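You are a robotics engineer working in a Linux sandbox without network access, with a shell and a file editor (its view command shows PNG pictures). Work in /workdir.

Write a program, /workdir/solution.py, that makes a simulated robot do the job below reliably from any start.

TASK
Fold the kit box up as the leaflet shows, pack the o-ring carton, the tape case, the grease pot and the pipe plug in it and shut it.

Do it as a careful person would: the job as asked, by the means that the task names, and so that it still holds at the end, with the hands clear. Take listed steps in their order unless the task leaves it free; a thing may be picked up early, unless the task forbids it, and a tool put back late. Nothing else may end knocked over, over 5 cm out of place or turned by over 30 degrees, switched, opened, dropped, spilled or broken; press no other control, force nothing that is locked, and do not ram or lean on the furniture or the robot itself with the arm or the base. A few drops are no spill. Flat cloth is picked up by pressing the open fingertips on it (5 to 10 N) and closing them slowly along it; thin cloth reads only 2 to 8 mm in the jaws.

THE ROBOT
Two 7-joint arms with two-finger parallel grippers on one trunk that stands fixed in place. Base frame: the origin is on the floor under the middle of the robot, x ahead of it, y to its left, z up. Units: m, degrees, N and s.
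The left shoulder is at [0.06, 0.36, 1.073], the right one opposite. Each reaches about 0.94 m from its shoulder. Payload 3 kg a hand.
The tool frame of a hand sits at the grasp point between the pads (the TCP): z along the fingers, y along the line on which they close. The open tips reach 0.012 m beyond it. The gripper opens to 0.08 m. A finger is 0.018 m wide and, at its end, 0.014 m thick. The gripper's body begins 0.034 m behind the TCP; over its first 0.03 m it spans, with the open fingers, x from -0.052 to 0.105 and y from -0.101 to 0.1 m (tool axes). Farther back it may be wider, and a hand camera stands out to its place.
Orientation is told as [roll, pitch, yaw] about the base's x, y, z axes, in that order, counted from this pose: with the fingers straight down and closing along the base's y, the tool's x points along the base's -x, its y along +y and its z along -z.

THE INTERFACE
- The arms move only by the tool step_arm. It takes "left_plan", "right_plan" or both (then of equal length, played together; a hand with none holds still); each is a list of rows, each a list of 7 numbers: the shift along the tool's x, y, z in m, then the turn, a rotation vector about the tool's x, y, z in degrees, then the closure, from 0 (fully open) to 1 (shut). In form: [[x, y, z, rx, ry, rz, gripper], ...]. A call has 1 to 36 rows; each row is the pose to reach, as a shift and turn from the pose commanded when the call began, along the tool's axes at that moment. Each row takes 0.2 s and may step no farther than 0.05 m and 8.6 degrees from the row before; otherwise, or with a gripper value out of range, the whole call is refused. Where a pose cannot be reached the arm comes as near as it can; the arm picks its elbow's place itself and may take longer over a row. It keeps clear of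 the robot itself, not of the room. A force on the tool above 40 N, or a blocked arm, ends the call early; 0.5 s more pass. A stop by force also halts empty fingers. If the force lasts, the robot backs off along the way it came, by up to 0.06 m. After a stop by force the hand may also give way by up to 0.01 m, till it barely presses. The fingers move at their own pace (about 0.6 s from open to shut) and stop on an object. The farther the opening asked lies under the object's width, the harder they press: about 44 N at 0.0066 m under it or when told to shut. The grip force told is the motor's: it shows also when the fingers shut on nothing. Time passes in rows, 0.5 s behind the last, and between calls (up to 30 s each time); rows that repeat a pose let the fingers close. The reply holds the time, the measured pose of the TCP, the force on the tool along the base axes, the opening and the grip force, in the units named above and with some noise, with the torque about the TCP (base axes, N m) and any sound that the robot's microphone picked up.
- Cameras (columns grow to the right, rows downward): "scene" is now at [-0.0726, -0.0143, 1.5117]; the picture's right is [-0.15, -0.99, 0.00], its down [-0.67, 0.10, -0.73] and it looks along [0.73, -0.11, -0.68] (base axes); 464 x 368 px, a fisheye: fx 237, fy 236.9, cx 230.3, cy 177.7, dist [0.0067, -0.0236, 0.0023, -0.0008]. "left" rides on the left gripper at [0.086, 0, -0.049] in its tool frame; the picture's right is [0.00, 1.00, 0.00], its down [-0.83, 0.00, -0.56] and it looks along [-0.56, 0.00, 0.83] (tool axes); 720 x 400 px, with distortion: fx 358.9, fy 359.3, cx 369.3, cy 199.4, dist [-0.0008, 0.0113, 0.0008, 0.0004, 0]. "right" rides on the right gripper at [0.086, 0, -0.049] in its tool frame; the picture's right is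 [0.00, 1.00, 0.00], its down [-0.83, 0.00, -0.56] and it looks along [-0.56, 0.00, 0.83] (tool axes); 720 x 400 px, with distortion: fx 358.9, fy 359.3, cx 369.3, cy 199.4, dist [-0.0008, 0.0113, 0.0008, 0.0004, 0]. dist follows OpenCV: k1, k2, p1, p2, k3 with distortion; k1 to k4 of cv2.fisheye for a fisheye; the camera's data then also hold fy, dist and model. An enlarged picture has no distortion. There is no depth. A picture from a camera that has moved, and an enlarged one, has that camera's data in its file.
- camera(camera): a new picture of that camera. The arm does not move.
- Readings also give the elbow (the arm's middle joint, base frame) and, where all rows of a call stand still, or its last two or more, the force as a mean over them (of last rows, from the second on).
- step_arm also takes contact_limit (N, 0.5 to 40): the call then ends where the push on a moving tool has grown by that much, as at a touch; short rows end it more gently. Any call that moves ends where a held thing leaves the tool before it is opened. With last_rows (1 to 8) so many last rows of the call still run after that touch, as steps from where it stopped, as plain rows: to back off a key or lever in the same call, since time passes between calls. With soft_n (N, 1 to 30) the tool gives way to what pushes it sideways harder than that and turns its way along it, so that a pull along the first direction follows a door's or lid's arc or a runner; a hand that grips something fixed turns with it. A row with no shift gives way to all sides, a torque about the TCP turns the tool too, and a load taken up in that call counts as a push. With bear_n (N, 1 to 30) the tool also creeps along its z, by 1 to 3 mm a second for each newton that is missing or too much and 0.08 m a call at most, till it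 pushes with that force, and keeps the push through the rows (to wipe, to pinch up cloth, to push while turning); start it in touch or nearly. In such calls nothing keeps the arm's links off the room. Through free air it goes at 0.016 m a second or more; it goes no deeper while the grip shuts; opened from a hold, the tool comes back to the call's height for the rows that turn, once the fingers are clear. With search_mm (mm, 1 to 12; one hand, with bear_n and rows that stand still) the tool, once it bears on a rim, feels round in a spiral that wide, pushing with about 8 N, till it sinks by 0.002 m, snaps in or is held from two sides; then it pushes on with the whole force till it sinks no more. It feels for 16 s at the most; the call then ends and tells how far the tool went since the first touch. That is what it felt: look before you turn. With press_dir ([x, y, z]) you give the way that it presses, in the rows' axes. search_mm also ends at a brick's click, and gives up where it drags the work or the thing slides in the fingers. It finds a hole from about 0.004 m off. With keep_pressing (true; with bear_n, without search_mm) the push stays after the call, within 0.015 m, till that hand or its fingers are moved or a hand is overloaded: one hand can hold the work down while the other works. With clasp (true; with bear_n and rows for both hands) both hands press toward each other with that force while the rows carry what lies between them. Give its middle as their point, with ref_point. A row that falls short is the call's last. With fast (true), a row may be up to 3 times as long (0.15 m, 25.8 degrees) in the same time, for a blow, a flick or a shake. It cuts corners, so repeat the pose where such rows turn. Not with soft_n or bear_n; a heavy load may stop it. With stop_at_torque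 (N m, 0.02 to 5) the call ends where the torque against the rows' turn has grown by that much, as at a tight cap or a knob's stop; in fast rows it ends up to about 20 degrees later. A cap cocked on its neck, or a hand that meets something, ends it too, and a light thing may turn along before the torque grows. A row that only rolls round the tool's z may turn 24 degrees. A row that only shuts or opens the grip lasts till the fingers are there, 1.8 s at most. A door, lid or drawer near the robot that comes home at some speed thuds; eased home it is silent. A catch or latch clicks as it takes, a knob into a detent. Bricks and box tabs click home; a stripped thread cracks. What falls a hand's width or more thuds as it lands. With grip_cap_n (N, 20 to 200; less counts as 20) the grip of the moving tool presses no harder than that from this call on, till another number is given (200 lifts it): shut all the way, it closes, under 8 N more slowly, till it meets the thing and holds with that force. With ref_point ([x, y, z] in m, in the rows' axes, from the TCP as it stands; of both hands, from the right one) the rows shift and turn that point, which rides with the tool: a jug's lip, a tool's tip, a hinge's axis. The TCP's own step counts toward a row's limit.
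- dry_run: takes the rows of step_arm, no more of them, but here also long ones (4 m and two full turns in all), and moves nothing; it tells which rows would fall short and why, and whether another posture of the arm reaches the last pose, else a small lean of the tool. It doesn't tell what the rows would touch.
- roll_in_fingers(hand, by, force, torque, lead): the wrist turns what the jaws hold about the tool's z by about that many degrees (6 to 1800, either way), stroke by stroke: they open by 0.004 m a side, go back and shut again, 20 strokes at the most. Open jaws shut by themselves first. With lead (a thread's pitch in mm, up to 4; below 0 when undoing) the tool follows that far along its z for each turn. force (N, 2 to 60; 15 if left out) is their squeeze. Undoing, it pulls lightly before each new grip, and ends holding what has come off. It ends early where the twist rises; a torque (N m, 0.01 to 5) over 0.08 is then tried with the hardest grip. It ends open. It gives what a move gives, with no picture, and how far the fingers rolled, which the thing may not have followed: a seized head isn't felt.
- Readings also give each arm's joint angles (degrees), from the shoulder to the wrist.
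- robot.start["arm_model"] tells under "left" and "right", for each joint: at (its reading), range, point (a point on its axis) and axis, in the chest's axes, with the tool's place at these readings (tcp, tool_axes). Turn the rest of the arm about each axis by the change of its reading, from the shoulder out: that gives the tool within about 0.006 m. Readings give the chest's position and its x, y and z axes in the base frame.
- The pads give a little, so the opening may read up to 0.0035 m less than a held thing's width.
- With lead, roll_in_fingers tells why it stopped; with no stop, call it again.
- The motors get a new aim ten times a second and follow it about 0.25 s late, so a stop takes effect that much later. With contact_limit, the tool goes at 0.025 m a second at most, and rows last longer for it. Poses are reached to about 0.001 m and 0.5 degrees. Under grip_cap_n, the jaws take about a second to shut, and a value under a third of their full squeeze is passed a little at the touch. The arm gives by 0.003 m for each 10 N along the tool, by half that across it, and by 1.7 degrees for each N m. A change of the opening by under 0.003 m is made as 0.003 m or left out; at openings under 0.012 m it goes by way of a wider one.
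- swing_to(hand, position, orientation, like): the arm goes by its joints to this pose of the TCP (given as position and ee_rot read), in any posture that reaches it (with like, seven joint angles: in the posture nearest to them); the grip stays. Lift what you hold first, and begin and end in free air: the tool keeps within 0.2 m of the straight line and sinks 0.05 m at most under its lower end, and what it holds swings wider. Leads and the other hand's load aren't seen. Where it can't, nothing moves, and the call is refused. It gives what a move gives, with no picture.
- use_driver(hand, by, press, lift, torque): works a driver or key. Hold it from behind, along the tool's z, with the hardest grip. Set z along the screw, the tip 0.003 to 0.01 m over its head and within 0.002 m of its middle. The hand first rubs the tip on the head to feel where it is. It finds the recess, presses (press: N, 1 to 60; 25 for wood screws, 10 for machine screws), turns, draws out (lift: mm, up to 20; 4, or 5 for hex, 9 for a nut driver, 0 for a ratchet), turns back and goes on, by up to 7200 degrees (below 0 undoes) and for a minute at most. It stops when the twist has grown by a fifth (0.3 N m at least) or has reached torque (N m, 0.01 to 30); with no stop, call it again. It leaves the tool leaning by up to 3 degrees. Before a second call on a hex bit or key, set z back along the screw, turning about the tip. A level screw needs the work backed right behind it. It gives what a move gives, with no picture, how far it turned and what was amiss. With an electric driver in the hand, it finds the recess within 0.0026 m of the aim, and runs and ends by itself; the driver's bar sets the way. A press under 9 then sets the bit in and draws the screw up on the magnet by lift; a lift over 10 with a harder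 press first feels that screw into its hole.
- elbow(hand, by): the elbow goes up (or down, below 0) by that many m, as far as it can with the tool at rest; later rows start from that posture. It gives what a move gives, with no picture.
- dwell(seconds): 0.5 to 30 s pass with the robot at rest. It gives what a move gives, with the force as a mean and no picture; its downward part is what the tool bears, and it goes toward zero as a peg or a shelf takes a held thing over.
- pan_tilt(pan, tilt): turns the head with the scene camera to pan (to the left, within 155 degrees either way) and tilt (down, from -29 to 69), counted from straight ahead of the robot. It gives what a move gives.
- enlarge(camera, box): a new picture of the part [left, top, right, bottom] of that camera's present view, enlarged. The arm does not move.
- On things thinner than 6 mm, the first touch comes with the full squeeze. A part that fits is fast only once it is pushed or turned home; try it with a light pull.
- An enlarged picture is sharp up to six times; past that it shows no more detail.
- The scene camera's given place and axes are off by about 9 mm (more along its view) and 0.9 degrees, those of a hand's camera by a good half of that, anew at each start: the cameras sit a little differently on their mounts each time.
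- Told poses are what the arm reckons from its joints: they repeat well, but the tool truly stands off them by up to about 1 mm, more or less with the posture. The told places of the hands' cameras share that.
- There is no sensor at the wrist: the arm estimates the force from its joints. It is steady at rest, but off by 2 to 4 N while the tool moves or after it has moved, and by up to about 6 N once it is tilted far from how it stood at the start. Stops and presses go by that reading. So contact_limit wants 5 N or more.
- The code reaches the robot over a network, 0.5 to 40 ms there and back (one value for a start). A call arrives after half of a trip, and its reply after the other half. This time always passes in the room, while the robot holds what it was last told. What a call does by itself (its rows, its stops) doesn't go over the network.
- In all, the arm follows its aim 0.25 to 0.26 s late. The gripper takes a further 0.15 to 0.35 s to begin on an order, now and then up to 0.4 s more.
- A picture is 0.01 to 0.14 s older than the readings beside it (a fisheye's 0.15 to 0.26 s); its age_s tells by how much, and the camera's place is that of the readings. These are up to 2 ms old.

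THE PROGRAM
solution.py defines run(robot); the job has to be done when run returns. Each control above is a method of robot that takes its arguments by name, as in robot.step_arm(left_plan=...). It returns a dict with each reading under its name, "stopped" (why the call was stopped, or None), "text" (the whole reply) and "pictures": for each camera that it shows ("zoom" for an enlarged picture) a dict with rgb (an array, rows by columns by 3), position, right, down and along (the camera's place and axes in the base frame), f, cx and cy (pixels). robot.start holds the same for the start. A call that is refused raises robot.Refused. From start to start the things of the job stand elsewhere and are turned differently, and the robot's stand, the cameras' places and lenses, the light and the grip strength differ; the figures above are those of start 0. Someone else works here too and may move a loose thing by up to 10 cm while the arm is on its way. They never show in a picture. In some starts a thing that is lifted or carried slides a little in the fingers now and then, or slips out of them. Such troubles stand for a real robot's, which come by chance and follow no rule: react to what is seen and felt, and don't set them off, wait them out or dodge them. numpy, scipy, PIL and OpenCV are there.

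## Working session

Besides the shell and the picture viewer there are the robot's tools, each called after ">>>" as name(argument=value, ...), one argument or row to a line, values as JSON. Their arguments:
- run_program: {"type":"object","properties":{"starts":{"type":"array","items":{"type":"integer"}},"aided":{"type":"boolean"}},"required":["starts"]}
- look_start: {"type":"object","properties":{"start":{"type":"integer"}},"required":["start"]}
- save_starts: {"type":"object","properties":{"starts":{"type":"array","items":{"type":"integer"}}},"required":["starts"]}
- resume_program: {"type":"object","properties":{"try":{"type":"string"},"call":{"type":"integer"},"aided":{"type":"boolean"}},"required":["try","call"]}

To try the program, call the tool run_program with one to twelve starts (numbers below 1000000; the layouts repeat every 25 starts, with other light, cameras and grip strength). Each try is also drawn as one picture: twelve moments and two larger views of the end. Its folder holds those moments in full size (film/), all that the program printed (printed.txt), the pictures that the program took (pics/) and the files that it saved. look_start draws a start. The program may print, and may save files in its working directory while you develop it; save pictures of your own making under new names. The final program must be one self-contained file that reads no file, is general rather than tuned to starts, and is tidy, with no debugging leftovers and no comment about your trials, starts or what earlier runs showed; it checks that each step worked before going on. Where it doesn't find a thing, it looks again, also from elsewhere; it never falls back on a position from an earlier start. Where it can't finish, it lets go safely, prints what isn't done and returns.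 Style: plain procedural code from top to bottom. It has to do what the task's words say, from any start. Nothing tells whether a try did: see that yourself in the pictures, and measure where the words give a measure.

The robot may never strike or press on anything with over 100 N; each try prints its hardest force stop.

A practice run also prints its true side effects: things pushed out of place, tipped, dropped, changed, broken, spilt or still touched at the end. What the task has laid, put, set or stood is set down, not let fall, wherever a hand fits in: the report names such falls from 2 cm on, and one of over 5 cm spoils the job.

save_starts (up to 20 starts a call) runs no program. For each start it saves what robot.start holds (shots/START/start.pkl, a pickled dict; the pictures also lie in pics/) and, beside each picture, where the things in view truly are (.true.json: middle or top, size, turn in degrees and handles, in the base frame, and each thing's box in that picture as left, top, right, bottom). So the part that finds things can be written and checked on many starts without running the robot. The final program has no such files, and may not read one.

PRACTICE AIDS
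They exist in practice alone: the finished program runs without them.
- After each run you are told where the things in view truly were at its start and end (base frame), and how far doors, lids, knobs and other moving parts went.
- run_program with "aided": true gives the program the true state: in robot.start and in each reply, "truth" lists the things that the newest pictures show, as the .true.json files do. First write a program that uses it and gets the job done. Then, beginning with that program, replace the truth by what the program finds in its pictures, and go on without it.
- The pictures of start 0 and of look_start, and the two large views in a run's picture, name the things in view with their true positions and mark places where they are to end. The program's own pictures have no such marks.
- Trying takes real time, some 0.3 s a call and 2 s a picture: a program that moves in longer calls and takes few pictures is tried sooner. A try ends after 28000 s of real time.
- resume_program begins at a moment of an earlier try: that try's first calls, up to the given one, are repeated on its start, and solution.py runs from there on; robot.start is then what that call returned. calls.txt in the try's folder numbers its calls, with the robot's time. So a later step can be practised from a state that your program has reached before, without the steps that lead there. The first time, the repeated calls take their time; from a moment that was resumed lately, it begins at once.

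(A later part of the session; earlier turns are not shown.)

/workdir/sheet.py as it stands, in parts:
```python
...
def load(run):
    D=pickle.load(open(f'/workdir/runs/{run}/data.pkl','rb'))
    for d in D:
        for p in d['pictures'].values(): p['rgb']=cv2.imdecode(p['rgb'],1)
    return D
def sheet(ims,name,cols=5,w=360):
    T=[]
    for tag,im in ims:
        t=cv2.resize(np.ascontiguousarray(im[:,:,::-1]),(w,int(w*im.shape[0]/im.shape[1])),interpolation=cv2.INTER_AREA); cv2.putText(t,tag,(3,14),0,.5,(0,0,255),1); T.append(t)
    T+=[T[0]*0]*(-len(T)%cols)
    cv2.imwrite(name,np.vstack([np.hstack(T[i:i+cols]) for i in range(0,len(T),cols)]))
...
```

```bash
cd /workdir; cat fold.py
```

```text
def over(hand, goal, height=85):
    """Plan up, across and down to a little above the goal."""
    if at(hand)[2] < height - 1:
        shift(hand, w=height, step=35)
    above = goal.copy()
    above[2] = max(height, goal[2])
    to(hand, above, 45)


def press(hand, goal, newton):
    """Plan to come down on flat card and bear on it."""
    touch = 3 + 9 * sin(np.hypot(*goal[4:6]))
    p = goal.copy()
    p[2] = touch + 12
    to(hand, p, 35)
    p[2] = touch + 4
    to(hand, p, 8)
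    p[2] = touch - newton / 2.6
    to(hand, p, 2.6)


def hold_down(hand, goal, newton):
    press(hand, goal, 19)
    stay(hand, 2)
    go('held')
    missing = newton - S["reply"][hand + "_contact_force"][2]
    shift(hand, w=at(hand)[2] - np.clip(missing / 2.5, 0, 5), step=2)


def pry_pose(crease, out, yaw, x, w, gap=80):
    """The open hand with the lower corner of its outer pad at x, w from the crease."""
    return pose(np.add(crease, np.multiply(out, x - gap / 2)), w + 1.6, yaw, np.multiply(out, 184 / gap), gap)


def pry(hand, crease, out, length, yaw, top=62, bite=7.5):
    """Plan to raise a flat panel's edge off the table with the outer pad, in two strokes."""
    def corner(x, w, step=4, gap=80):
        to(hand, pry_pose(crease, out, yaw, x, w, gap), step)
    corner(length + 6, 10, 35)
    corner(length + 6, -0.7)
    corner(length - bite, -0.4)
    stay(hand)
    if DEBUG: go('bite')
    for a in np.linspace(5, 26, 5):
        corner((length - bite) * cos(a), 0.7 + (length - bite) * sin(a), 6)
    stay(hand)
    if DEBUG: go('pry1')
    corner(length - 2, 9, 7)
    corner(length + 6, 4, 7)
    corner(length + 6, -0.2, 6)
    corner(length - bite + 1.5, 0.1)
    stay(hand)
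    if DEBUG: go('bite2')
    for a in np.linspace(12, top, 8):
        squeeze = np.interp(a, [25, 55], [bite - 1.5, 1])
        corner(length * cos(a) - squeeze, length * (sin(a) - sin(6)) - np.interp(a, [30, 60], [0, 3]), 8)
    stay(hand, 2)
    if DEBUG: go('pry2')


def ramp_pose(crease, out, length, yaw, lean, a, back=0):
    """A finger's narrow side behind a panel that stands at the angle a."""
    depth = np.interp(a, [40, 90], [9, 12])
    along = max(a, 90 - lean)
    x = length * cos(a) + 1.5 * sin(a) - depth * cos(along)
    w = 1.5 + length * sin(a) - 1.5 * cos(a) - depth * sin(along)
    if a < 90:
        w = max(w, 1 + 18 * sin(lean))
    return pose(np.add(crease, np.multiply(out, x + 9 * cos(lean) + back)), w - 9 * sin(lean), yaw,
                np.multiply(out, lean), 0)


def fold_over(hand, crease, out, length, yaw, lean, last, seconds):
    def behind(a, back=0):
        return ramp_pose(crease, out, length, yaw, lean, a, back)
    over(hand, behind(22, 10), 60)
    to(hand, behind(22, 10), 30)
    to(hand, behind(22), 7)
    for a in [*np.linspace(31, 130, 12), *np.linspace(130, last, int((last - 130) / 5) + 1)[1:]]:
        to(hand, behind(a))
    stay(hand, int(seconds * 5))
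    if DEBUG: go('folded')
    for a in np.linspace(last, 95, 5)[1:]:
        to(hand, behind(a))
    shift(hand, np.multiply(out, 22), w=45, step=15)
    shift(hand, w=85)


def fold_panel(holder, hold, hand, crease, out, length, pry_yaw, yaw, lean, last):
    over(holder, hold)
    over(hand, pry_pose(crease, out, pry_yaw, length + 6, 0))
    go('above')
    look('above', "left", "right")
    hold_down(holder, hold, 23)
    look('held', hand)
    pry(hand, crease, out, length, pry_yaw)
    to(hand, pry_pose(crease, out, pry_yaw, length * cos(40), length * sin(40) - 8), 10)
    to(hand, pry_pose(crease, out, pry_yaw, length + 6, 14), 10)
    fold_over(hand, crease, out, length, yaw, lean, last, 3)
    sync()
    shift(holder, w=85)
    go('done')
    look('done', "left", "right")


def side_walls():
    fold_panel("right", pose((26, -42), 0, 90, (0, -10), 60), "left", (-26, 86.5), (0, 1), 47.8, 0, 90, 22, 170)
    need('right side', 65)
    fold_panel("left", pose((-26, 40), 0, -90, (0, 20), 60), "right", (32, -86.5), (0, -1), 47.8, 180, 90, 8, 170)
    need('left side', 65)


def ear_pose(su, sv, a, back=0):
    """The outer finger behind an ear that stands at the angle a."""
    along = np.array([su * cos(a), -sv * sin(a)])
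    normal = np.array([su * sin(a), sv * cos(a)])
    reach = 1.5 + 9 * abs(normal[0]) + 7 * abs(normal[1]) + back
    u, v = np.array([73.2 * su, 86.5 * sv]) + np.interp(a, [60, 120], [42, 36]) * along + reach * normal
    return pose((u, v - sv * 25), np.interp(a, [60, 115], [9, 28]), 180, gap=36)


def fold_ear(hand, su, sv):
    over(hand, ear_pose(su, sv, -36, 8), 72)
    to(hand, ear_pose(su, sv, -36, 8), 25)
    for a in np.linspace(-36, 170, 14):
        to(hand, ear_pose(su, sv, a), 14)
        if DEBUG and 20 < a < 30: stay(hand, 2); go('ear27')
    stay(hand, 6)
    if DEBUG: go('ear')
    for a in (140, 110, 80):
        p = ear_pose(su, sv, a, 4)
        p[2] = 28
        to(hand, p, 30)
    shift(hand, w=72, step=30)
    if DEBUG: go('up')


def ears():
    hold = pose((-235, 0), 0, 0)
    over("left", hold)
    over("right", ear_pose(1, -1, -36, 8), 72)
    go('ears')
    look('ears', "left", "right")
    press("left", hold, 19)
    sync()
    for su, sv in ((1, -1), (1, 1), (-1, 1), (-1, -1)):
        fold_ear("right", su, sv)
    over("right", pose((20, -90), 0, 180, gap=36), 72)
    shift("right", w=30, step=25)
    shift("right", (0, 22), step=8)
    stay("right", 3)
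    if DEBUG: go('tap')
    shift("right", (0, -16), step=8)
    shift("right", w=72, step=30)
    sync()
    shift("left", w=85)
    to("right", pose((70, 0), 120, 180))
    go('ears done')
    call("elbow", hand="right", by=0.3)
    look('ears done', "left", "right")
    for name in ('left front ear', 'right front ear', 'left back ear', 'right back ear'):
        need(name, 70)


def chain_pose(x, w, lean, gap):
    """The hand across the front wall, the outer corner of its inner finger at x, w."""
    half = gap / 2 + 14
    return pose((x + half * cos(lean), -45), w - half * sin(lean), 90, (lean, 0), gap)


def pitched(angle, gap=0):
    arm = turned((41.5, 24), angle)
    return pose((arm[0] - 76.5, 86.5), arm[1], 0, (-10 - angle, 0), gap)


def front_wall():
    grip = pitched(0, 44)
    grip[1] += 4
    over("left", grip)
    over("right", chain_pose(190, 18, 15, 0))
    go('front')
    look('front', "left", "right")
    to("left", grip, 25)
    to("right", chain_pose(190, 18, 15, 0), 25)
    stay("left")
    to("left", pitched(0))
    stay("left", 4)
    if DEBUG: go('pinched')
    to("left", pitched(8), turn=3)
    stay("left")
    go('pitched')
    look('pitched', "left", "right", keep=True)
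    def chain(a):
        lean = np.interp(a, [60, 90], [15, 0])
        along = max(a, 90 - lean)
        depth = np.interp(a, [20, 50, 90], [16, 14, 11])
        return chain_pose(76.5 + 103 * cos(a) + 1.5 * sin(a) - depth * cos(along),
                          1.5 + 103 * sin(a) - 1.5 * cos(a) - depth * sin(along), lean, 0)
    to("right", chain(21), 6)
    sync()
    to("left", pitched(0), turn=3)
    for a in (23, 25, 28):
        to("right", chain(a))
    if DEBUG: go('level')
    for a in np.linspace(35, 90, 9):
        to("right", chain(a))
    go('upright')
    look('upright', "left", "right", keep=True)
    def roll(a):
        wall = np.interp(a, [40, 70], [91, 87])
        x, w = np.array([76.5, 1.5]) + turned((48, 0), wall) + turned((1.5, 46), a)
        return chain_pose(x, w, 0, 36)
    to("right", roll(24))
    stay("right", 3)
    for a in np.linspace(24, 88, 7)[1:]:
        to("right", roll(a))
        if DEBUG and 40 < a < 50: stay("right"); go('roll45')
    stay("right")
    if DEBUG: go('flat'); snap()
    for a in np.linspace(8, 45, 5):
        x, w = np.array([72, 50]) + turned((-25, 1.5), a)
        to("right", chain_pose(x - 14, w, 0, 36))
    if DEBUG: stay("right"); go('45')
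    shift("right", w=7.5, step=5)
    stay("right")
    go('straddle')
    shift("left", gap=44)
    stay("left", 3)
    shift("left", w=90)
    to("left", pose((-150, 70), 100, 0))
    sync()
    for attempt in range(4):
        to("right", pose((72.7, -45), 9.7, 90, gap=0))
        stay("right", 9)
        go('pinch')
        if measured("right", 0)[6] < 10.5:
            break
        shift("right", gap=measured("right", 0)[6] + 5)
        stay("right", 4)
    stay("right", 2)
    shift("right", w=-6.5, step=2.5)
    stay("right", 7)
    go('borne', grip_cap_n=20)
    shift("right", w=2, step=5)
    shift("right", gap=14)
    stay("right", 4)
    shift("right", w=-5.5, step=2.5)
    stay("right", 2)
    go('seated', grip_cap_n=200)
    need('inner wall', 80, 95)
    shift("right", gap=30)
    stay("right", 3)
    shift("right", w=25, step=15)
    shift("right", gap=0)
    stay("right", 5)
    shift("right", (60, 0), step=15)
    stay("right")
    shift("right", gap=36)
    stay("right", 3)
    shift("right", w=85)
    go('front done')
    S["frame"][:2] += turned((60, 0), S["frame"][2])
    look('front done', "right")
    need('inner wall', 80, 95)


def wings():
    fold_panel("right", pose((-175, -50), 0, 90, (0, -10), 50), "left", (-230, 82), (0, 1), 40, 0, -90, 15, 174)
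    need('right lid wing', 88)
    fold_panel("left", pose((-228, 45), 0, -90, (0, 18), 40), "right", (-183, -82), (0, -1), 40, 180, 90, 8, 174)
    need('left lid wing', 88)


def flap():
    hold = pose((-148, -54), 0, 90, (0, -5), 80)
    crease, out = (-267.5, 40), (-1, 0)
    def pad(a):
        depth = np.interp(a, [60, 90], [8, 11])
        along = max(a, 90)
        x, w = turned((40, -1.5), a) - turned((depth, 0), along)
        return pry_pose(crease, out, -90, x, w + 1.5)
    over("right", hold)
    over("left", pry_pose(crease, out, -90, 46, 0))
    go('above')
    look('flap', "left", "right")
    hold_down("right", hold, 27)
    look('flap held', "left")
    pry("left", crease, out, 40, -90, bite=10)
    go('flap pried')
    look('flap pried', "left")
    for a in np.linspace(72, 153, 10):
        to("left", pad(a))
    stay("left", 6)
    if DEBUG: go('folded')
    for a in np.linspace(153, 72, 5)[1:]:
        to("left", pad(a))
    shift("left", w=85)
    sync()
    shift("right", w=85)
    go('flap done')
    look('flap done', "left", "right")
    need('lid flap', 55)


def lid_corner(back, lid, radius=143):
    """Where a point of the lid's middle plane is for these two crease angles."""
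    return np.array([-76.5 - 48 * cos(back) - radius * cos(back + lid), 1.5 + 48 * sin(back) + radius * sin(back + lid)])


def wall_grip(gap, pitch=0):
    x, w = turned((-33, 26), -pitch)
    return pose((78 + x, -86.5), w + pitch / 9, 180, (23 + pitch, 0), gap)


def hold_wall():
    to("right", wall_grip(36), 25)
    stay("right")
    to("right", wall_grip(0))
    stay("right", 6)


def lid_pose(wall, total, radius, lean, back=0):
    """The open left hand with the corner of one finger on the outside of the lid."""
    x, w = lid_corner(wall, total - wall, radius)
    x -= 1.5 * sin(total) + back
    w -= 1.5 * cos(total)
    return pose((x - 9 * cos(lean), -110), w - 9 * sin(lean), 0, (-lean, 0))


def raise_lid():
    """Plan to push the lid up with the side of the left hand, and then the back wall home with a finger."""
    for total in np.linspace(30, 90, 9):
        lean = np.interp(total, [30, 70], [8, 18])
        x, w = lid_corner(total * 0.9, total * 0.1)
        below = np.interp(total, [30, 90], [78, 100])
        to("left", pose((x - 33 * cos(lean) + (below - 33 * sin(lean)) * np.tan(np.radians(lean)), -110), w - below, 0, (-lean, 0)), 22)
    for wall in (80, 86, 92):
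        to("left", lid_pose(wall, np.interp(wall, [74, 92], [92, 120]), 42, 18), 12)


def flap_grip(total, lean, gap=0, out=20, slide=0):
    bend = min(total / 4, 7)
    x, w = lid_corner(total - bend, bend) + out * np.array([sin(lean), cos(lean)])
    return pose((x + slide, 40), w, -90, (lean, 0), gap)


def back_wall():
    def lift(total, lean):
        slide = np.interp(total, [45, 88], [0, -60])
        to("left", flap_grip(total, lean, slide=slide))
        to("right", wall_grip(0) + (slide, 0, 0, 0, 0, 0, 0))
        sync()
    over("right", wall_grip(36))
    over("left", flap_grip(0, -5, 44))
    go('back')
    look('back', "left", "right")
    hold_wall()
    to("left", flap_grip(0, -5, 44), 25)
    stay("left")
    to("left", flap_grip(0, -5))
    stay("left", 6)
    go('flap held')
    for total in np.linspace(0, 88, 14)[1:]:
        lift(total, min(0.7 * total - 5, 30))
    stay("left", 10)
    go('lifted')
    for total in np.linspace(88, 45, 8)[1:]:
        lift(total, np.interp(total, [45, 88], [20, 30]))
    to("left", flap_grip(45, 20, 40))
    stay("left", 4)
    to("left", flap_grip(45, 20, 40, 62), 20)
    if DEBUG: go('released')
    to("left", pose((-285, -110), 195, 0))
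    to("left", pose((-285, -110), 20, 0, (-5, 0)), 35)
    raise_lid()
    stay("left", 10)
    go('upright')
    to("left", lid_pose(50, 80, 45, 18, 8), 10)
    shift("left", (-90, 0), step=25)
    sync()
    shift("right", gap=30)
    stay("right", 3)
    shift("right", (8, 0), 90, step=25)
    to("right", pose((70, 0), 120, 180))
    go('open')
    look('open', "left", "right")


def backstop():
    to("right", pose((100, -110), 70, 180, (20, 0)), 25)
    to("right", pose((100, -110), 38, 180, (20, 0)), 25)
    to("right", pose((88, -110), 38, 180, (20, 0)), 5)


def closing(total):
    return lid_pose(90, total, np.interp(total, [120, 160], [42, 85]), 18)


def shut():
    to("right", pose((70, 0), 120, 180))
    go('packed')
    look('packed', "right")
    to("left", lid_pose(50, 80, 45, 18, 8), 20)
    backstop()
    sync()
    for wall in np.linspace(50, 92, 7)[1:]:
        to("left", lid_pose(wall, np.interp(wall, [42, 92], [90, 120]), 40, 18))
    for total in np.linspace(125, 160, 8):
        to("left", closing(total), 8)
    go('lid 70')
    to("right", pose((125, -110), 38, 180, (20, 0)), 15)
    to("right", pose((125, 10), 57, 180, (8, 0)), 30)
    to("right", pose((76, 10), 57, 180, (8, 0)), 7)
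    stay("right")
    sync()
    to("left", closing(169), 3)
    stay("left", 2)
    go('tucked')
    to("right", pose((112, 10), 65, 180, (8, 0)), 12)
    sync()
    to("left", closing(184), 3)
    stay("left", 20)
    go('home')
    shift("left", w=60, step=3)
    shift("left", w=100, step=20)
    to("left", pose((-170, 0), 130, 0))
    sync()
    to("right", pose((130, 0), 100, 180))
    go('clear')
    look('shut', "left", "right")
    need('lid', 88)


SHOULDER = np.array([60.0, -360.0])
ITEMS = {"tape case": (52, 52, 20, (-24, -26)), "o-ring carton": (56, 38, 22, (29, 27)),
         "grease pot": (36, 36, 22, (34, -36)), "pipe plug": (32, 32, 23, (-32, 38))}


def pick_pose(place, yaw, w, gap):
    """The right hand at a thing, leaning toward its shoulder as far as its reach asks for."""
    back = turned((1, 0), yaw)
    for lean in range(0, 40):
        wrist = place + back * (222 * sin(lean) + w * np.tan(np.radians(lean)) * 0) - SHOULDER
        wrist = np.linalg.norm(wrist) - 88 * cos(lean)
        if np.hypot(wrist, 313 - w - 222 * cos(lean) - 88 * -sin(lean)) < 700:
            break
    return to_frame(pose(place - back * 7 * sin(lean), w + sin(lean) * 2, yaw, back * lean, gap)), lean


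def pack(name):
    length, width, height, slot = ITEMS[name]
    place, turn = find(name)
    yaw = np.degrees(np.arctan2(*(SHOULDER - place)[::-1])) % 360
    if length > width:
        yaw += (turn - yaw + 90) % 180 - 90
    grip, lean = pick_pose(place, yaw, 11, min(width + 22, 80))
    above = grip + np.array([*grip[4:6] * 1.0, 65, 0, 0, 0, 0])
    over("right", above)
    go('over ' + name)
    look(name, "right", keep=True)
    place, turn = find(name)
    grip, lean = pick_pose(place, yaw, 11, min(width + 22, 80))
    to("right", grip, 20)
    stay("right")
    shift("right", gap=0)
    stay("right", 8)
    go('gripped', grip_cap_n=20)
    to("right", above + (0, 0, 20, 0, 0, 0, -above[6]), 20)
    to("right", pose(slot, 96, 180, gap=0), 35)
    go('over box')
    look('carry ' + name, "right", keep=True)
    low = 3 + length / 2 * sin(lean) + height / 2 * cos(lean) - 4 + 3 * sin(lean)
    shift("right", w=low + 8, step=20)
    play()
    shift("right", w=max(low - 4, 7), step=2)
    play(contact_limit=6); state('down')
    shift("right", gap=width + 9)
    stay("right", 4)
    shift("right", w=96, step=25)
    go('placed')
    t = truth().get(name)
    if t: log(name, to_frame(pose(np.array(t['centre']) * 1000, t['centre'][2] * 1000 - 760, 0))[:3], t['tilt'], t['yaw'] - S['frame'][2])


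def survey():
    to("left", pose((-200, 0), 200, -90), 45)
    to("right", pose((80, 0), 200, 90), 45)
    go('view a')
    look('view a', "left", "right")
    to("left", pose((-200, 0), 100, 0))
    to("right", pose((40, 0), 100, 180))
    go('view b')
    look('view b', "left", "right")


def drag(goal):
    for attempt in range(4):
        way = turned(goal[:2] - S["frame"][:2], -S["frame"][2])
        turn = goal[2] - S["frame"][2]
        log('off', way, round(turn, 1))
        if np.hypot(*way) < 7 and abs(turn) < 2.5:
            return
        for hand, u, yaw in (("left", -200, 0), ("right", 40, 180)):
            press(hand, pose((u, 0), 0, yaw), 9)
        sync()
        far = max(np.hypot(*(turned((u, 0), turn) + way - (u, 0))) for u in (-200, 40))
        for part in np.linspace(0, 1.12, int(far / 8) + 3):
            for hand, u, yaw in (("left", -200, 0), ("right", 40, 180)):
                to(hand, pose(turned((u, 0), turn * part) + way * part, -0.5, yaw + turn * part))
        for hand in HANDS:
            stay(hand)
            shift(hand, w=12, step=6)
            shift(hand, w=100)
        go('dragged')
        look('dragged', "left", "right")


def tray_view(place):
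    yaw = np.degrees(np.arctan2(*(SHOULDER - place)[::-1])) % 360
    back = turned((1, 0), yaw)
    to("right", to_frame(pose(place + 60 * back, 190, yaw, back * 28, 80)))
    go('tray')
    look('tray', "right", keep=True)
```

```bash
cd /workdir; cat sheet.py; cat vt.py; cat lay.py; cat canon.py; ls runs | tail -30; ls shots | head -50; cat logs.sh; cat fake.py
```

```text
import pickle,sys,cv2,numpy as np
def load(run):
    D=pickle.load(open(f'/workdir/runs/{run}/data.pkl','rb'))
    for d in D:
        for p in d['pictures'].values(): p['rgb']=cv2.imdecode(p['rgb'],1)
    return D
def sheet(ims,name,cols=5,w=360):
    T=[]
    for tag,im in ims:
        t=cv2.resize(np.ascontiguousarray(im[:,:,::-1]),(w,int(w*im.shape[0]/im.shape[1])),interpolation=cv2.INTER_AREA); cv2.putText(t,tag,(3,14),0,.5,(0,0,255),1); T.append(t)
    T+=[T[0]*0]*(-len(T)%cols)
    cv2.imwrite(name,np.vstack([np.hstack(T[i:i+cols]) for i in range(0,len(T),cols)]))
if __name__=='__main__':
    D=load(sys.argv[1]); a,b=int(sys.argv[2]),int(sys.argv[3])
    sheet([(f"{i} {d['tag']} {h[0]}",p['rgb'][::-1,::-1]) for i,d in enumerate(D) if a<=i<b for h,p in d['pictures'].items()],'v/t.png',6,320)
import numpy as np, cv2, json
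def load(path):
    c=json.load(open(path.replace('.png','.json')))
    c={k:(np.array(v) if isinstance(v,list) else v) for k,v in c.items()}
    c['rgb']=cv2.imread(path)[:,:,::-1].copy()
    return c
def project(c,P):
    P=np.asarray(P,float); d=P-c['position']
    x=d@c['right'];y=d@c['down'];z=d@c['along']
    fy=c.get('fy',c['f']); k=c.get('dist')
    if c.get('model')=='fisheye':
        r=np.hypot(x,y); th=np.arctan2(r,z); t2=th*th
        td=th*(1+k[0]*t2+k[1]*t2**2+k[2]*t2**3+k[3]*t2**4)
        u=td*x/np.maximum(r,1e-9); v=td*y/np.maximum(r,1e-9)
    else:
        z=np.where(z>1e-3,z,1e-3)
        u=x/z; v=y/z
        if k is not None:
            r2=np.minimum(u*u+v*v,4); g=1+k[0]*r2+k[1]*r2**2+k[4]*r2**3
            u,v=u*g+2*k[2]*u*v+k[3]*(r2+2*u*u), v*g+k[2]*(r2+2*v*v)+2*k[3]*u*v
    return np.stack([c['f']*u+c['cx'],fy*v+c['cy']],-1)
def rect(c,org,yaw,w,h,res,z):
    # image up = direction yaw; org = centre
    a=np.radians(yaw); up=np.array([np.cos(a),np.sin(a),0]); rt=np.array([np.sin(a),-np.cos(a),0])
    W,H=int(w/res),int(h/res)
    U,V=np.meshgrid((np.arange(W)-W/2)*res,(H/2-np.arange(H))*res)
    P=np.array([org[0],org[1],z])+U[...,None]*rt+V[...,None]*up
    uv=project(c,P).astype(np.float32)
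    im=cv2.remap(c['rgb'],uv[...,0],uv[...,1],cv2.INTER_CUBIC)
    ok=(uv[...,0]>1)&(uv[...,1]>1)&(uv[...,0]<c['rgb'].shape[1]-2)&(uv[...,1]<c['rgb'].shape[0]-2)
    return im,ok
def save(n,im): cv2.imwrite(n,np.ascontiguousarray(im[:,:,::-1]))
import json,glob,numpy as np
a=np.array([.7071,-.7071]); n=np.array([.7071,.7071])
LAY={}
for s in range(25):
    T={}
    for c in('scene','left','right'):
        j=json.load(open(f'/workdir/shots/{s}/pics/000_{c}.true.json'))
        for t in j['things']: T[t['name']]=t
    LAY[s]=T
if __name__=='__main__':
  for s,T in LAY.items():
    if 'clear check valve' not in T: print(s,'no valve',T['kit box']['centre'],T['tape case']['centre']); continue
    v=np.array(T['clear check valve']['centre'][:2])
    f=lambda p:np.round([(np.array(p[:2])-v)@a*1000+262,(np.array(p[:2])-v)@n*1000+387]).astype(int)
    c0=v*1000+(330-262)*a+(100-387)*n
    print(s,'canon',c0.round().astype(int),'box',f(T['kit box']['centre']),int(T['kit box']['yaw']-45),*[f"{k[:4]} {f(T[k]['centre'])} r{np.hypot(T[k]['centre'][0]-.06,T[k]['centre'][1]+.36)*1000:.0f}" for k in('o-ring carton','tape case','grease pot','pipe plug') if k in T],T['o-ring carton']['yaw'],T.get('pipe plug',{}).get('yaw'))
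CANON={(0.565, -0.074): [534.0, -128.0], (0.641, 0.007): [569.0, -22.0], (0.546, -0.146): [498.0, -164.0], (0.643, -0.054): [569.0, -22.0], (0.543, -0.096): [534.0, -128.0], (0.605, -0.089): [569.0, -93.0], (0.549, -0.148): [498.0, -164.0], (0.641, 0.016): [569.0, -23.0], (0.64, -0.038): [569.0, -22.0], (0.612, -0.035): [569.0, -22.0], (0.638, 0.001): [569.0, -22.0], (0.611, -0.109): [534.0, -128.0], (0.643, -0.031): [569.0, -93.0], (0.666, -0.031): [569.0, -22.0], (0.621, -0.054): [569.0, -93.0], (0.648, 0.025): [569.0, -22.0], (0.628, -0.022): [569.0, -22.0], (0.618, 0.033): [569.0, -22.0], (0.631, -0.063): [569.0, -93.0], (0.541, -0.153): [498.0, -164.0], (0.614, 0.039): [569.0, -22.0], (0.61, 0.013): [569.0, -22.0]}
038_start15
039_start15
040_start15
041_start15
042_start15
043_start15
044_start15
045_start15
046_start15
047_start15
048_start1
048_start13
048_start2
048_start3
049_start1
050_start1
051_start2
052_start11
052_start21
052_start22
052_start3
052_start4
052_start5
053_start4
054_start4
055_start11
055_start22
055_start3
055_start4
055_start5
0
1
10
11
12
13
14
15
16
17
18
19
2
20
21
22
23
24
3
4
5
6
7
8
9
#!/bin/bash
# logs.sh N [tail] : last N runs
for d in $(ls -d runs/* | sort | tail -$1); do echo "== $d"; tail -${2:-200} $d/log.txt | sed -E 's/ q\[[^]]*\]//g; s/\[ +/[/g; s/ +/ /g; s/\. / /g; s/\.\]/]/g' | cut -c1-${3:-210}; tail -3 $d/printed.txt; done
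# offline check of row limits and durations
import numpy as np, importlib.util, sys, os
from scipy.spatial.transform import Rotation as Rot
os.makedirs('/tmp/fk',exist_ok=True); src=open('solution.py').read(); os.chdir('/tmp/fk')
G={}; exec(src,G)
class R:
    t=0
    def __init__(s):
        s.start=s.rep()
    def rep(s):
        d={'t':s.t,'stopped':None,'text':'t:'}
        for h in('left','right'): d.update({h+'_position':[.4,0 if h=='left' else -.37,1],h+'_ee_rot':[0,0,0],h+'_grip_width':.08,h+'_contact_force':[0,0,0],h+'_joint angles':[0]*7,h+'_elbow':[0,0,0],h+'_finger_force':0})
        return d
    def step_arm(s,**k):
        for h in('left_plan','right_plan'):
            if h in k:
                P=np.array([[0]*7]+k[h]); assert len(P)<=37
                d=np.linalg.norm(np.diff(P[:,:3],axis=0),axis=1).max(); r=Rot.from_rotvec(P[:,3:6],degrees=True); a=np.degrees((r[:-1].inv()*r[1:]).magnitude()).max()
                if d>.0499 or a>8.59: print('BAD ROW',h,d,a,s.t)
                n=len(P)-1
        s.t+=n*.2+.5; return s.rep()
    def elbow(s,**k): return s.rep()
    def dwell(s,seconds): s.t+=seconds; return s.rep()
for n in('snap','need','look'): G[n]=lambda *a,**k:None
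def loc():
    if not G['RESUME'] and not G['S']['frame'].any(): G['S']['frame']=np.array([600,-60,-40.])
G['locate']=loc; G['find']=lambda n:(np.array([850,-300.]),-46)
if not G['RESUME']: G['truth']=lambda:{'tape case':{'centre':[.9,-.3,.77],'yaw':0,'tilt':0},'kit box':{'centre':[.62,-.05,.76],'yaw':0,'tilt':0}}
if G['RESUME'] and 'box' in G['RESUME']: G['S']['frame']=np.array([577,-89,-44.])
sys.path.insert(0,'/workdir'); import clash
play0=G['play']
def play(**k):
    S=G['S']; Q=S['queue']; n=max(map(len,Q.values())); worst=(99,)
    for i in range(n):
        p=[(Q[h][min(i,len(Q[h])-1)] if Q[h] else S['aim'][h]) for h in('left','right')]
        c=clash.clearance(*p,G['tool'])
        if c<worst[0]: worst=(c,G['to_frame'](p[0]).round(),G['to_frame'](p[1]).round())
    if worst[0]<10: print('CLOSE',round(worst[0]),*worst[1:])
    return play0(**k)
G['play']=play
r=R(); G['run'](r); print('sim time',r.t); print([l for l in open('log.txt') if 'TROUBLE' in l])
```

View /workdir/start0/pics/000_scene.png

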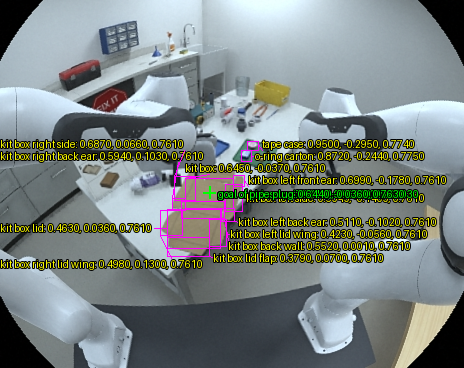

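View /workdir/start0/pics/000_left.png

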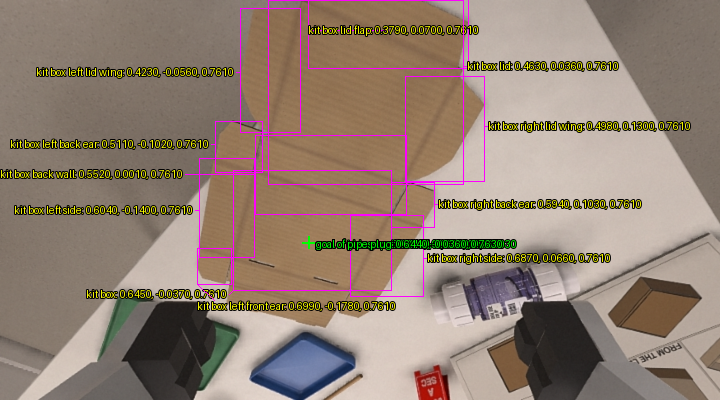

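View /workdir/start0/pics/000_right.png

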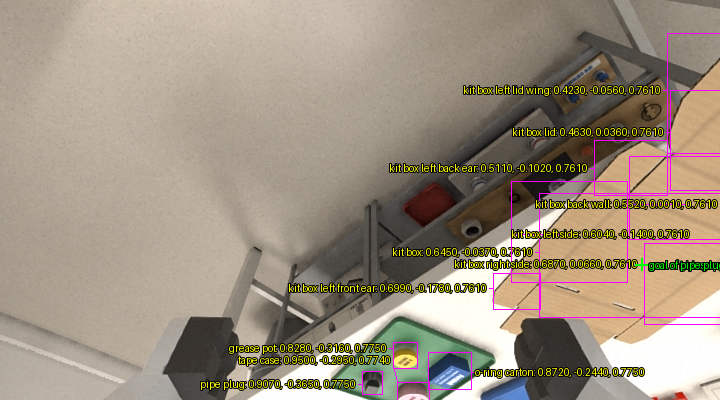

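```bash
cd /workdir; cat > t.py <<'E'
import pickle,numpy as np,cv2
from sheet import sheet
for cam in('left','scene'):
    ims=[]
    for s in range(25):
        d=pickle.load(open(f'shots/{s}/start.pkl','rb')); ims.append((str(s),d['pictures'][cam]['rgb']))
    sheet(ims,f'v/s_{cam}.png',5,360)
print({k:(v if k!='rgb' else v.shape) for k,v in d['pictures']['scene'].items()})
print({k:(v if k!='rgb' else v.shape) for k,v in d['pictures']['left'].items()})
print(d.keys())
for s in range(25):
    d=pickle.load(open(f'shots/{s}/start.pkl','rb')); print(s,d['left_position'],d['left_ee_rot'],d['right_position'],d['right_ee_rot'],d['head pan, tilt'],d['chest position'])
E
python3 t.py
```

```text
{'position': array([-0.0635,  0.0244,  1.5408]), 'right': array([ 0.2363, -0.9717,  0.    ]), 'down': array([-0.4229, -0.1028, -0.9003]), 'along': array([ 0.8748,  0.2128, -0.4352]), 'f': 237.0, 'cx': 230.3, 'cy': 177.7, 'fy': 236.9, 'dist': array([ 0.0067, -0.0236,  0.0023, -0.0008]), 'model': 'fisheye', 'age_s': 0.25, 'rgb': (368, 464, 3)}
{'position': array([0.5778, 0.142 , 1.076 ]), 'right': array([0.    , 1.    , 0.0011]), 'down': array([ 8.264e-01, -6.000e-04,  5.630e-01]), 'along': array([ 0.563 ,  0.0009, -0.8264]), 'f': 358.9, 'cx': 369.3, 'cy': 199.4, 'fy': 359.3, 'dist': array([-0.0008,  0.0113,  0.0008,  0.0004,  0.    ]), 'model': 'radial', 'age_s': 0.069, 'rgb': (400, 720, 3)}
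dict_keys(['stopped', 'text', 't', 'left_position', 'left_ee_rot', 'left_contact_force', 'left_moment', 'left_grip_width', 'left_finger_force', 'left_joint angles', 'left_elbow', 'right_position', 'right_ee_rot', 'right_contact_force', 'right_moment', 'right_grip_width', 'right_finger_force', 'right_joint angles', 'right_elbow', 'chest position', 'chest axes', 'head pan, tilt', 'pictures', 'arm_model'])
0 [0.4078, 0.0463, 1.0832] [0.0, 0.0, 0.1] [0.4145, -0.3704, 1.0364] [-0.2, -0.2, 0.1] [-8.8, 42.7] [0.0001, 0.0, 1.073]
1 [0.6819, 0.0529, 1.0512] [0.0, 0.0, 0.0] [0.4979, -0.3953, 1.0534] [0.0, 0.0, 0.1] [5.9, 57.5] [-0.0001, -0.0001, 1.0729]
2 [0.6555, 0.1416, 1.0063] [0.0, -0.1, 0.1] [0.4941, -0.404, 1.0914] [0.0, 0.0, 0.1] [-6.2, 52.8] [-0.0, 0.0, 1.0731]
3 [0.5351, 0.0177, 1.0462] [0.0, 0.0, 0.1] [0.4376, -0.4681, 1.0556] [0.0, 0.0, 0.1] [-38.1, 30.7] [0.0001, 0.0001, 1.0731]
4 [0.5303, 0.1443, 1.0368] [0.0, 0.0, 0.1] [0.5225, -0.3355, 1.0569] [0.0, 0.0, 0.1] [-8.2, 45.4] [-0.0001, 0.0, 1.0731]
5 [0.6194, -0.004, 1.0463] [0.0, 0.0, 0.1] [0.3907, -0.4134, 0.9988] [0.0, -0.1, 0.1] [-25.7, 53.9] [0.0001, -0.0, 1.0731]
6 [0.5726, 0.102, 1.0961] [0.0, 0.1, 0.0] [0.4512, -0.4411, 1.026] [0.0, 0.0, 0.0] [15.6, 45.0] [0.0, -0.0002, 1.0731]
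7 [0.6063, 0.009, 1.0325] [0.0, 0.1, 0.0] [0.3634, -0.4293, 1.0976] [0.0, 0.0, 0.0] [-42.3, 25.8] [0.0, -0.0001, 1.0729]
8 [0.6175, 0.1742, 1.0221] [0.0, 0.0, 0.0] [0.3029, -0.7029, 1.0471] [0.0, 0.0, 0.0] [-5.6, 28.3] [-0.0001, -0.0001, 1.073]
9 [0.6203, 0.1478, 1.002] [0.0, 0.0, 0.0] [0.4681, -0.3901, 1.0717] [0.0, 0.0, 0.0] [-7.8, 40.5] [0.0, 0.0001, 1.0729]
10 [0.5471, 0.1253, 1.0863] [0.0, 0.2, 0.0] [0.4385, -0.3427, 1.0004] [0.0, 0.0, 0.1] [-7.6, 47.1] [0.0, -0.0, 1.0729]
11 [0.5403, 0.1241, 1.0565] [0.0, 0.0, 0.0] [0.451, -0.3336, 1.0626] [0.0, 0.0, 0.0] [-3.4, 40.7] [0.0001, -0.0003, 1.0732]
12 [0.4806, 0.0637, 1.03] [0.0, 0.0, 0.1] [0.4099, -0.4341, 0.9944] [0.0, 0.0, 0.0] [-38.1, 53.1] [-0.0, 0.0002, 1.0729]
13 [0.607, 0.1495, 1.0357] [0.0, 0.0, 0.1] [0.4715, -0.3861, 1.0572] [0.0, -0.1, 0.1] [-2.4, 40.7] [-0.0001, 0.0, 1.073]
14 [0.5885, 0.1538, 1.064] [0.0, 0.0, 0.0] [0.519, -0.3115, 1.0055] [0.0, 0.0, 0.0] [0.9, 50.1] [0.0001, 0.0001, 1.073]
15 [0.6116, 0.0134, 1.0741] [0.0, 0.0, 0.1] [0.4304, -0.3858, 1.059] [0.0, 0.0, 0.0] [14.1, 25.4] [-0.0, 0.0001, 1.073]
16 [0.4062, 0.0583, 1.0774] [0.0, 0.0, 0.0] [0.408, -0.321, 1.0583] [0.0, 0.0, 0.0] [-2.0, 47.1] [-0.0002, 0.0003, 1.073]
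17 [0.5161, 0.1635, 1.016] [0.0, 0.0, 0.0] [0.4855, -0.334, 1.0403] [0.0, 0.0, 0.0] [-5.5, 40.2] [0.0001, 0.0001, 1.073]
18 [0.595, 0.1408, 0.9982] [0.0, 0.0, 0.0] [0.5588, -0.3492, 1.0819] [0.0, 0.2, 0.1] [10.4, 35.8] [-0.0001, 0.0001, 1.073]
19 [0.5715, 0.1555, 1.0836] [0.0, 0.0, 0.1] [0.5332, -0.4318, 1.0386] [0.0, 0.0, 0.0] [12.9, 25.5] [-0.0002, 0.0, 1.073]
20 [0.4781, 0.0832, 1.0396] [0.0, 0.0, 0.0] [0.5173, -0.3373, 1.0232] [0.0, 0.0, 0.0] [-3.5, 40.4] [-0.0001, -0.0, 1.0731]
21 [0.4068, 0.0543, 1.0567] [0.0, 0.0, 0.0] [0.5096, -0.4198, 1.0608] [0.0, 0.0, -0.1] [-2.1, 41.7] [0.0, -0.0002, 1.0731]
22 [0.4851, -0.0031, 1.0054] [0.0, 0.0, 0.0] [0.4177, -0.4287, 1.0266] [0.0, -0.1, 0.0] [-8.9, 39.5] [0.0001, -0.0001, 1.0729]
23 [0.5847, 0.1442, 1.0048] [0.0, 0.0, 0.1] [0.4501, -0.2967, 1.0507] [0.0, 0.1, 0.0] [-16.7, 41.5] [0.0001, -0.0001, 1.0729]
24 [0.6637, 0.1416, 1.0281] [0.0, 0.0, 0.1] [0.4753, -0.3069, 1.0471] [0.0, 0.0, 0.0] [13.6, 25.8] [-0.0001, -0.0002, 1.0731]
```

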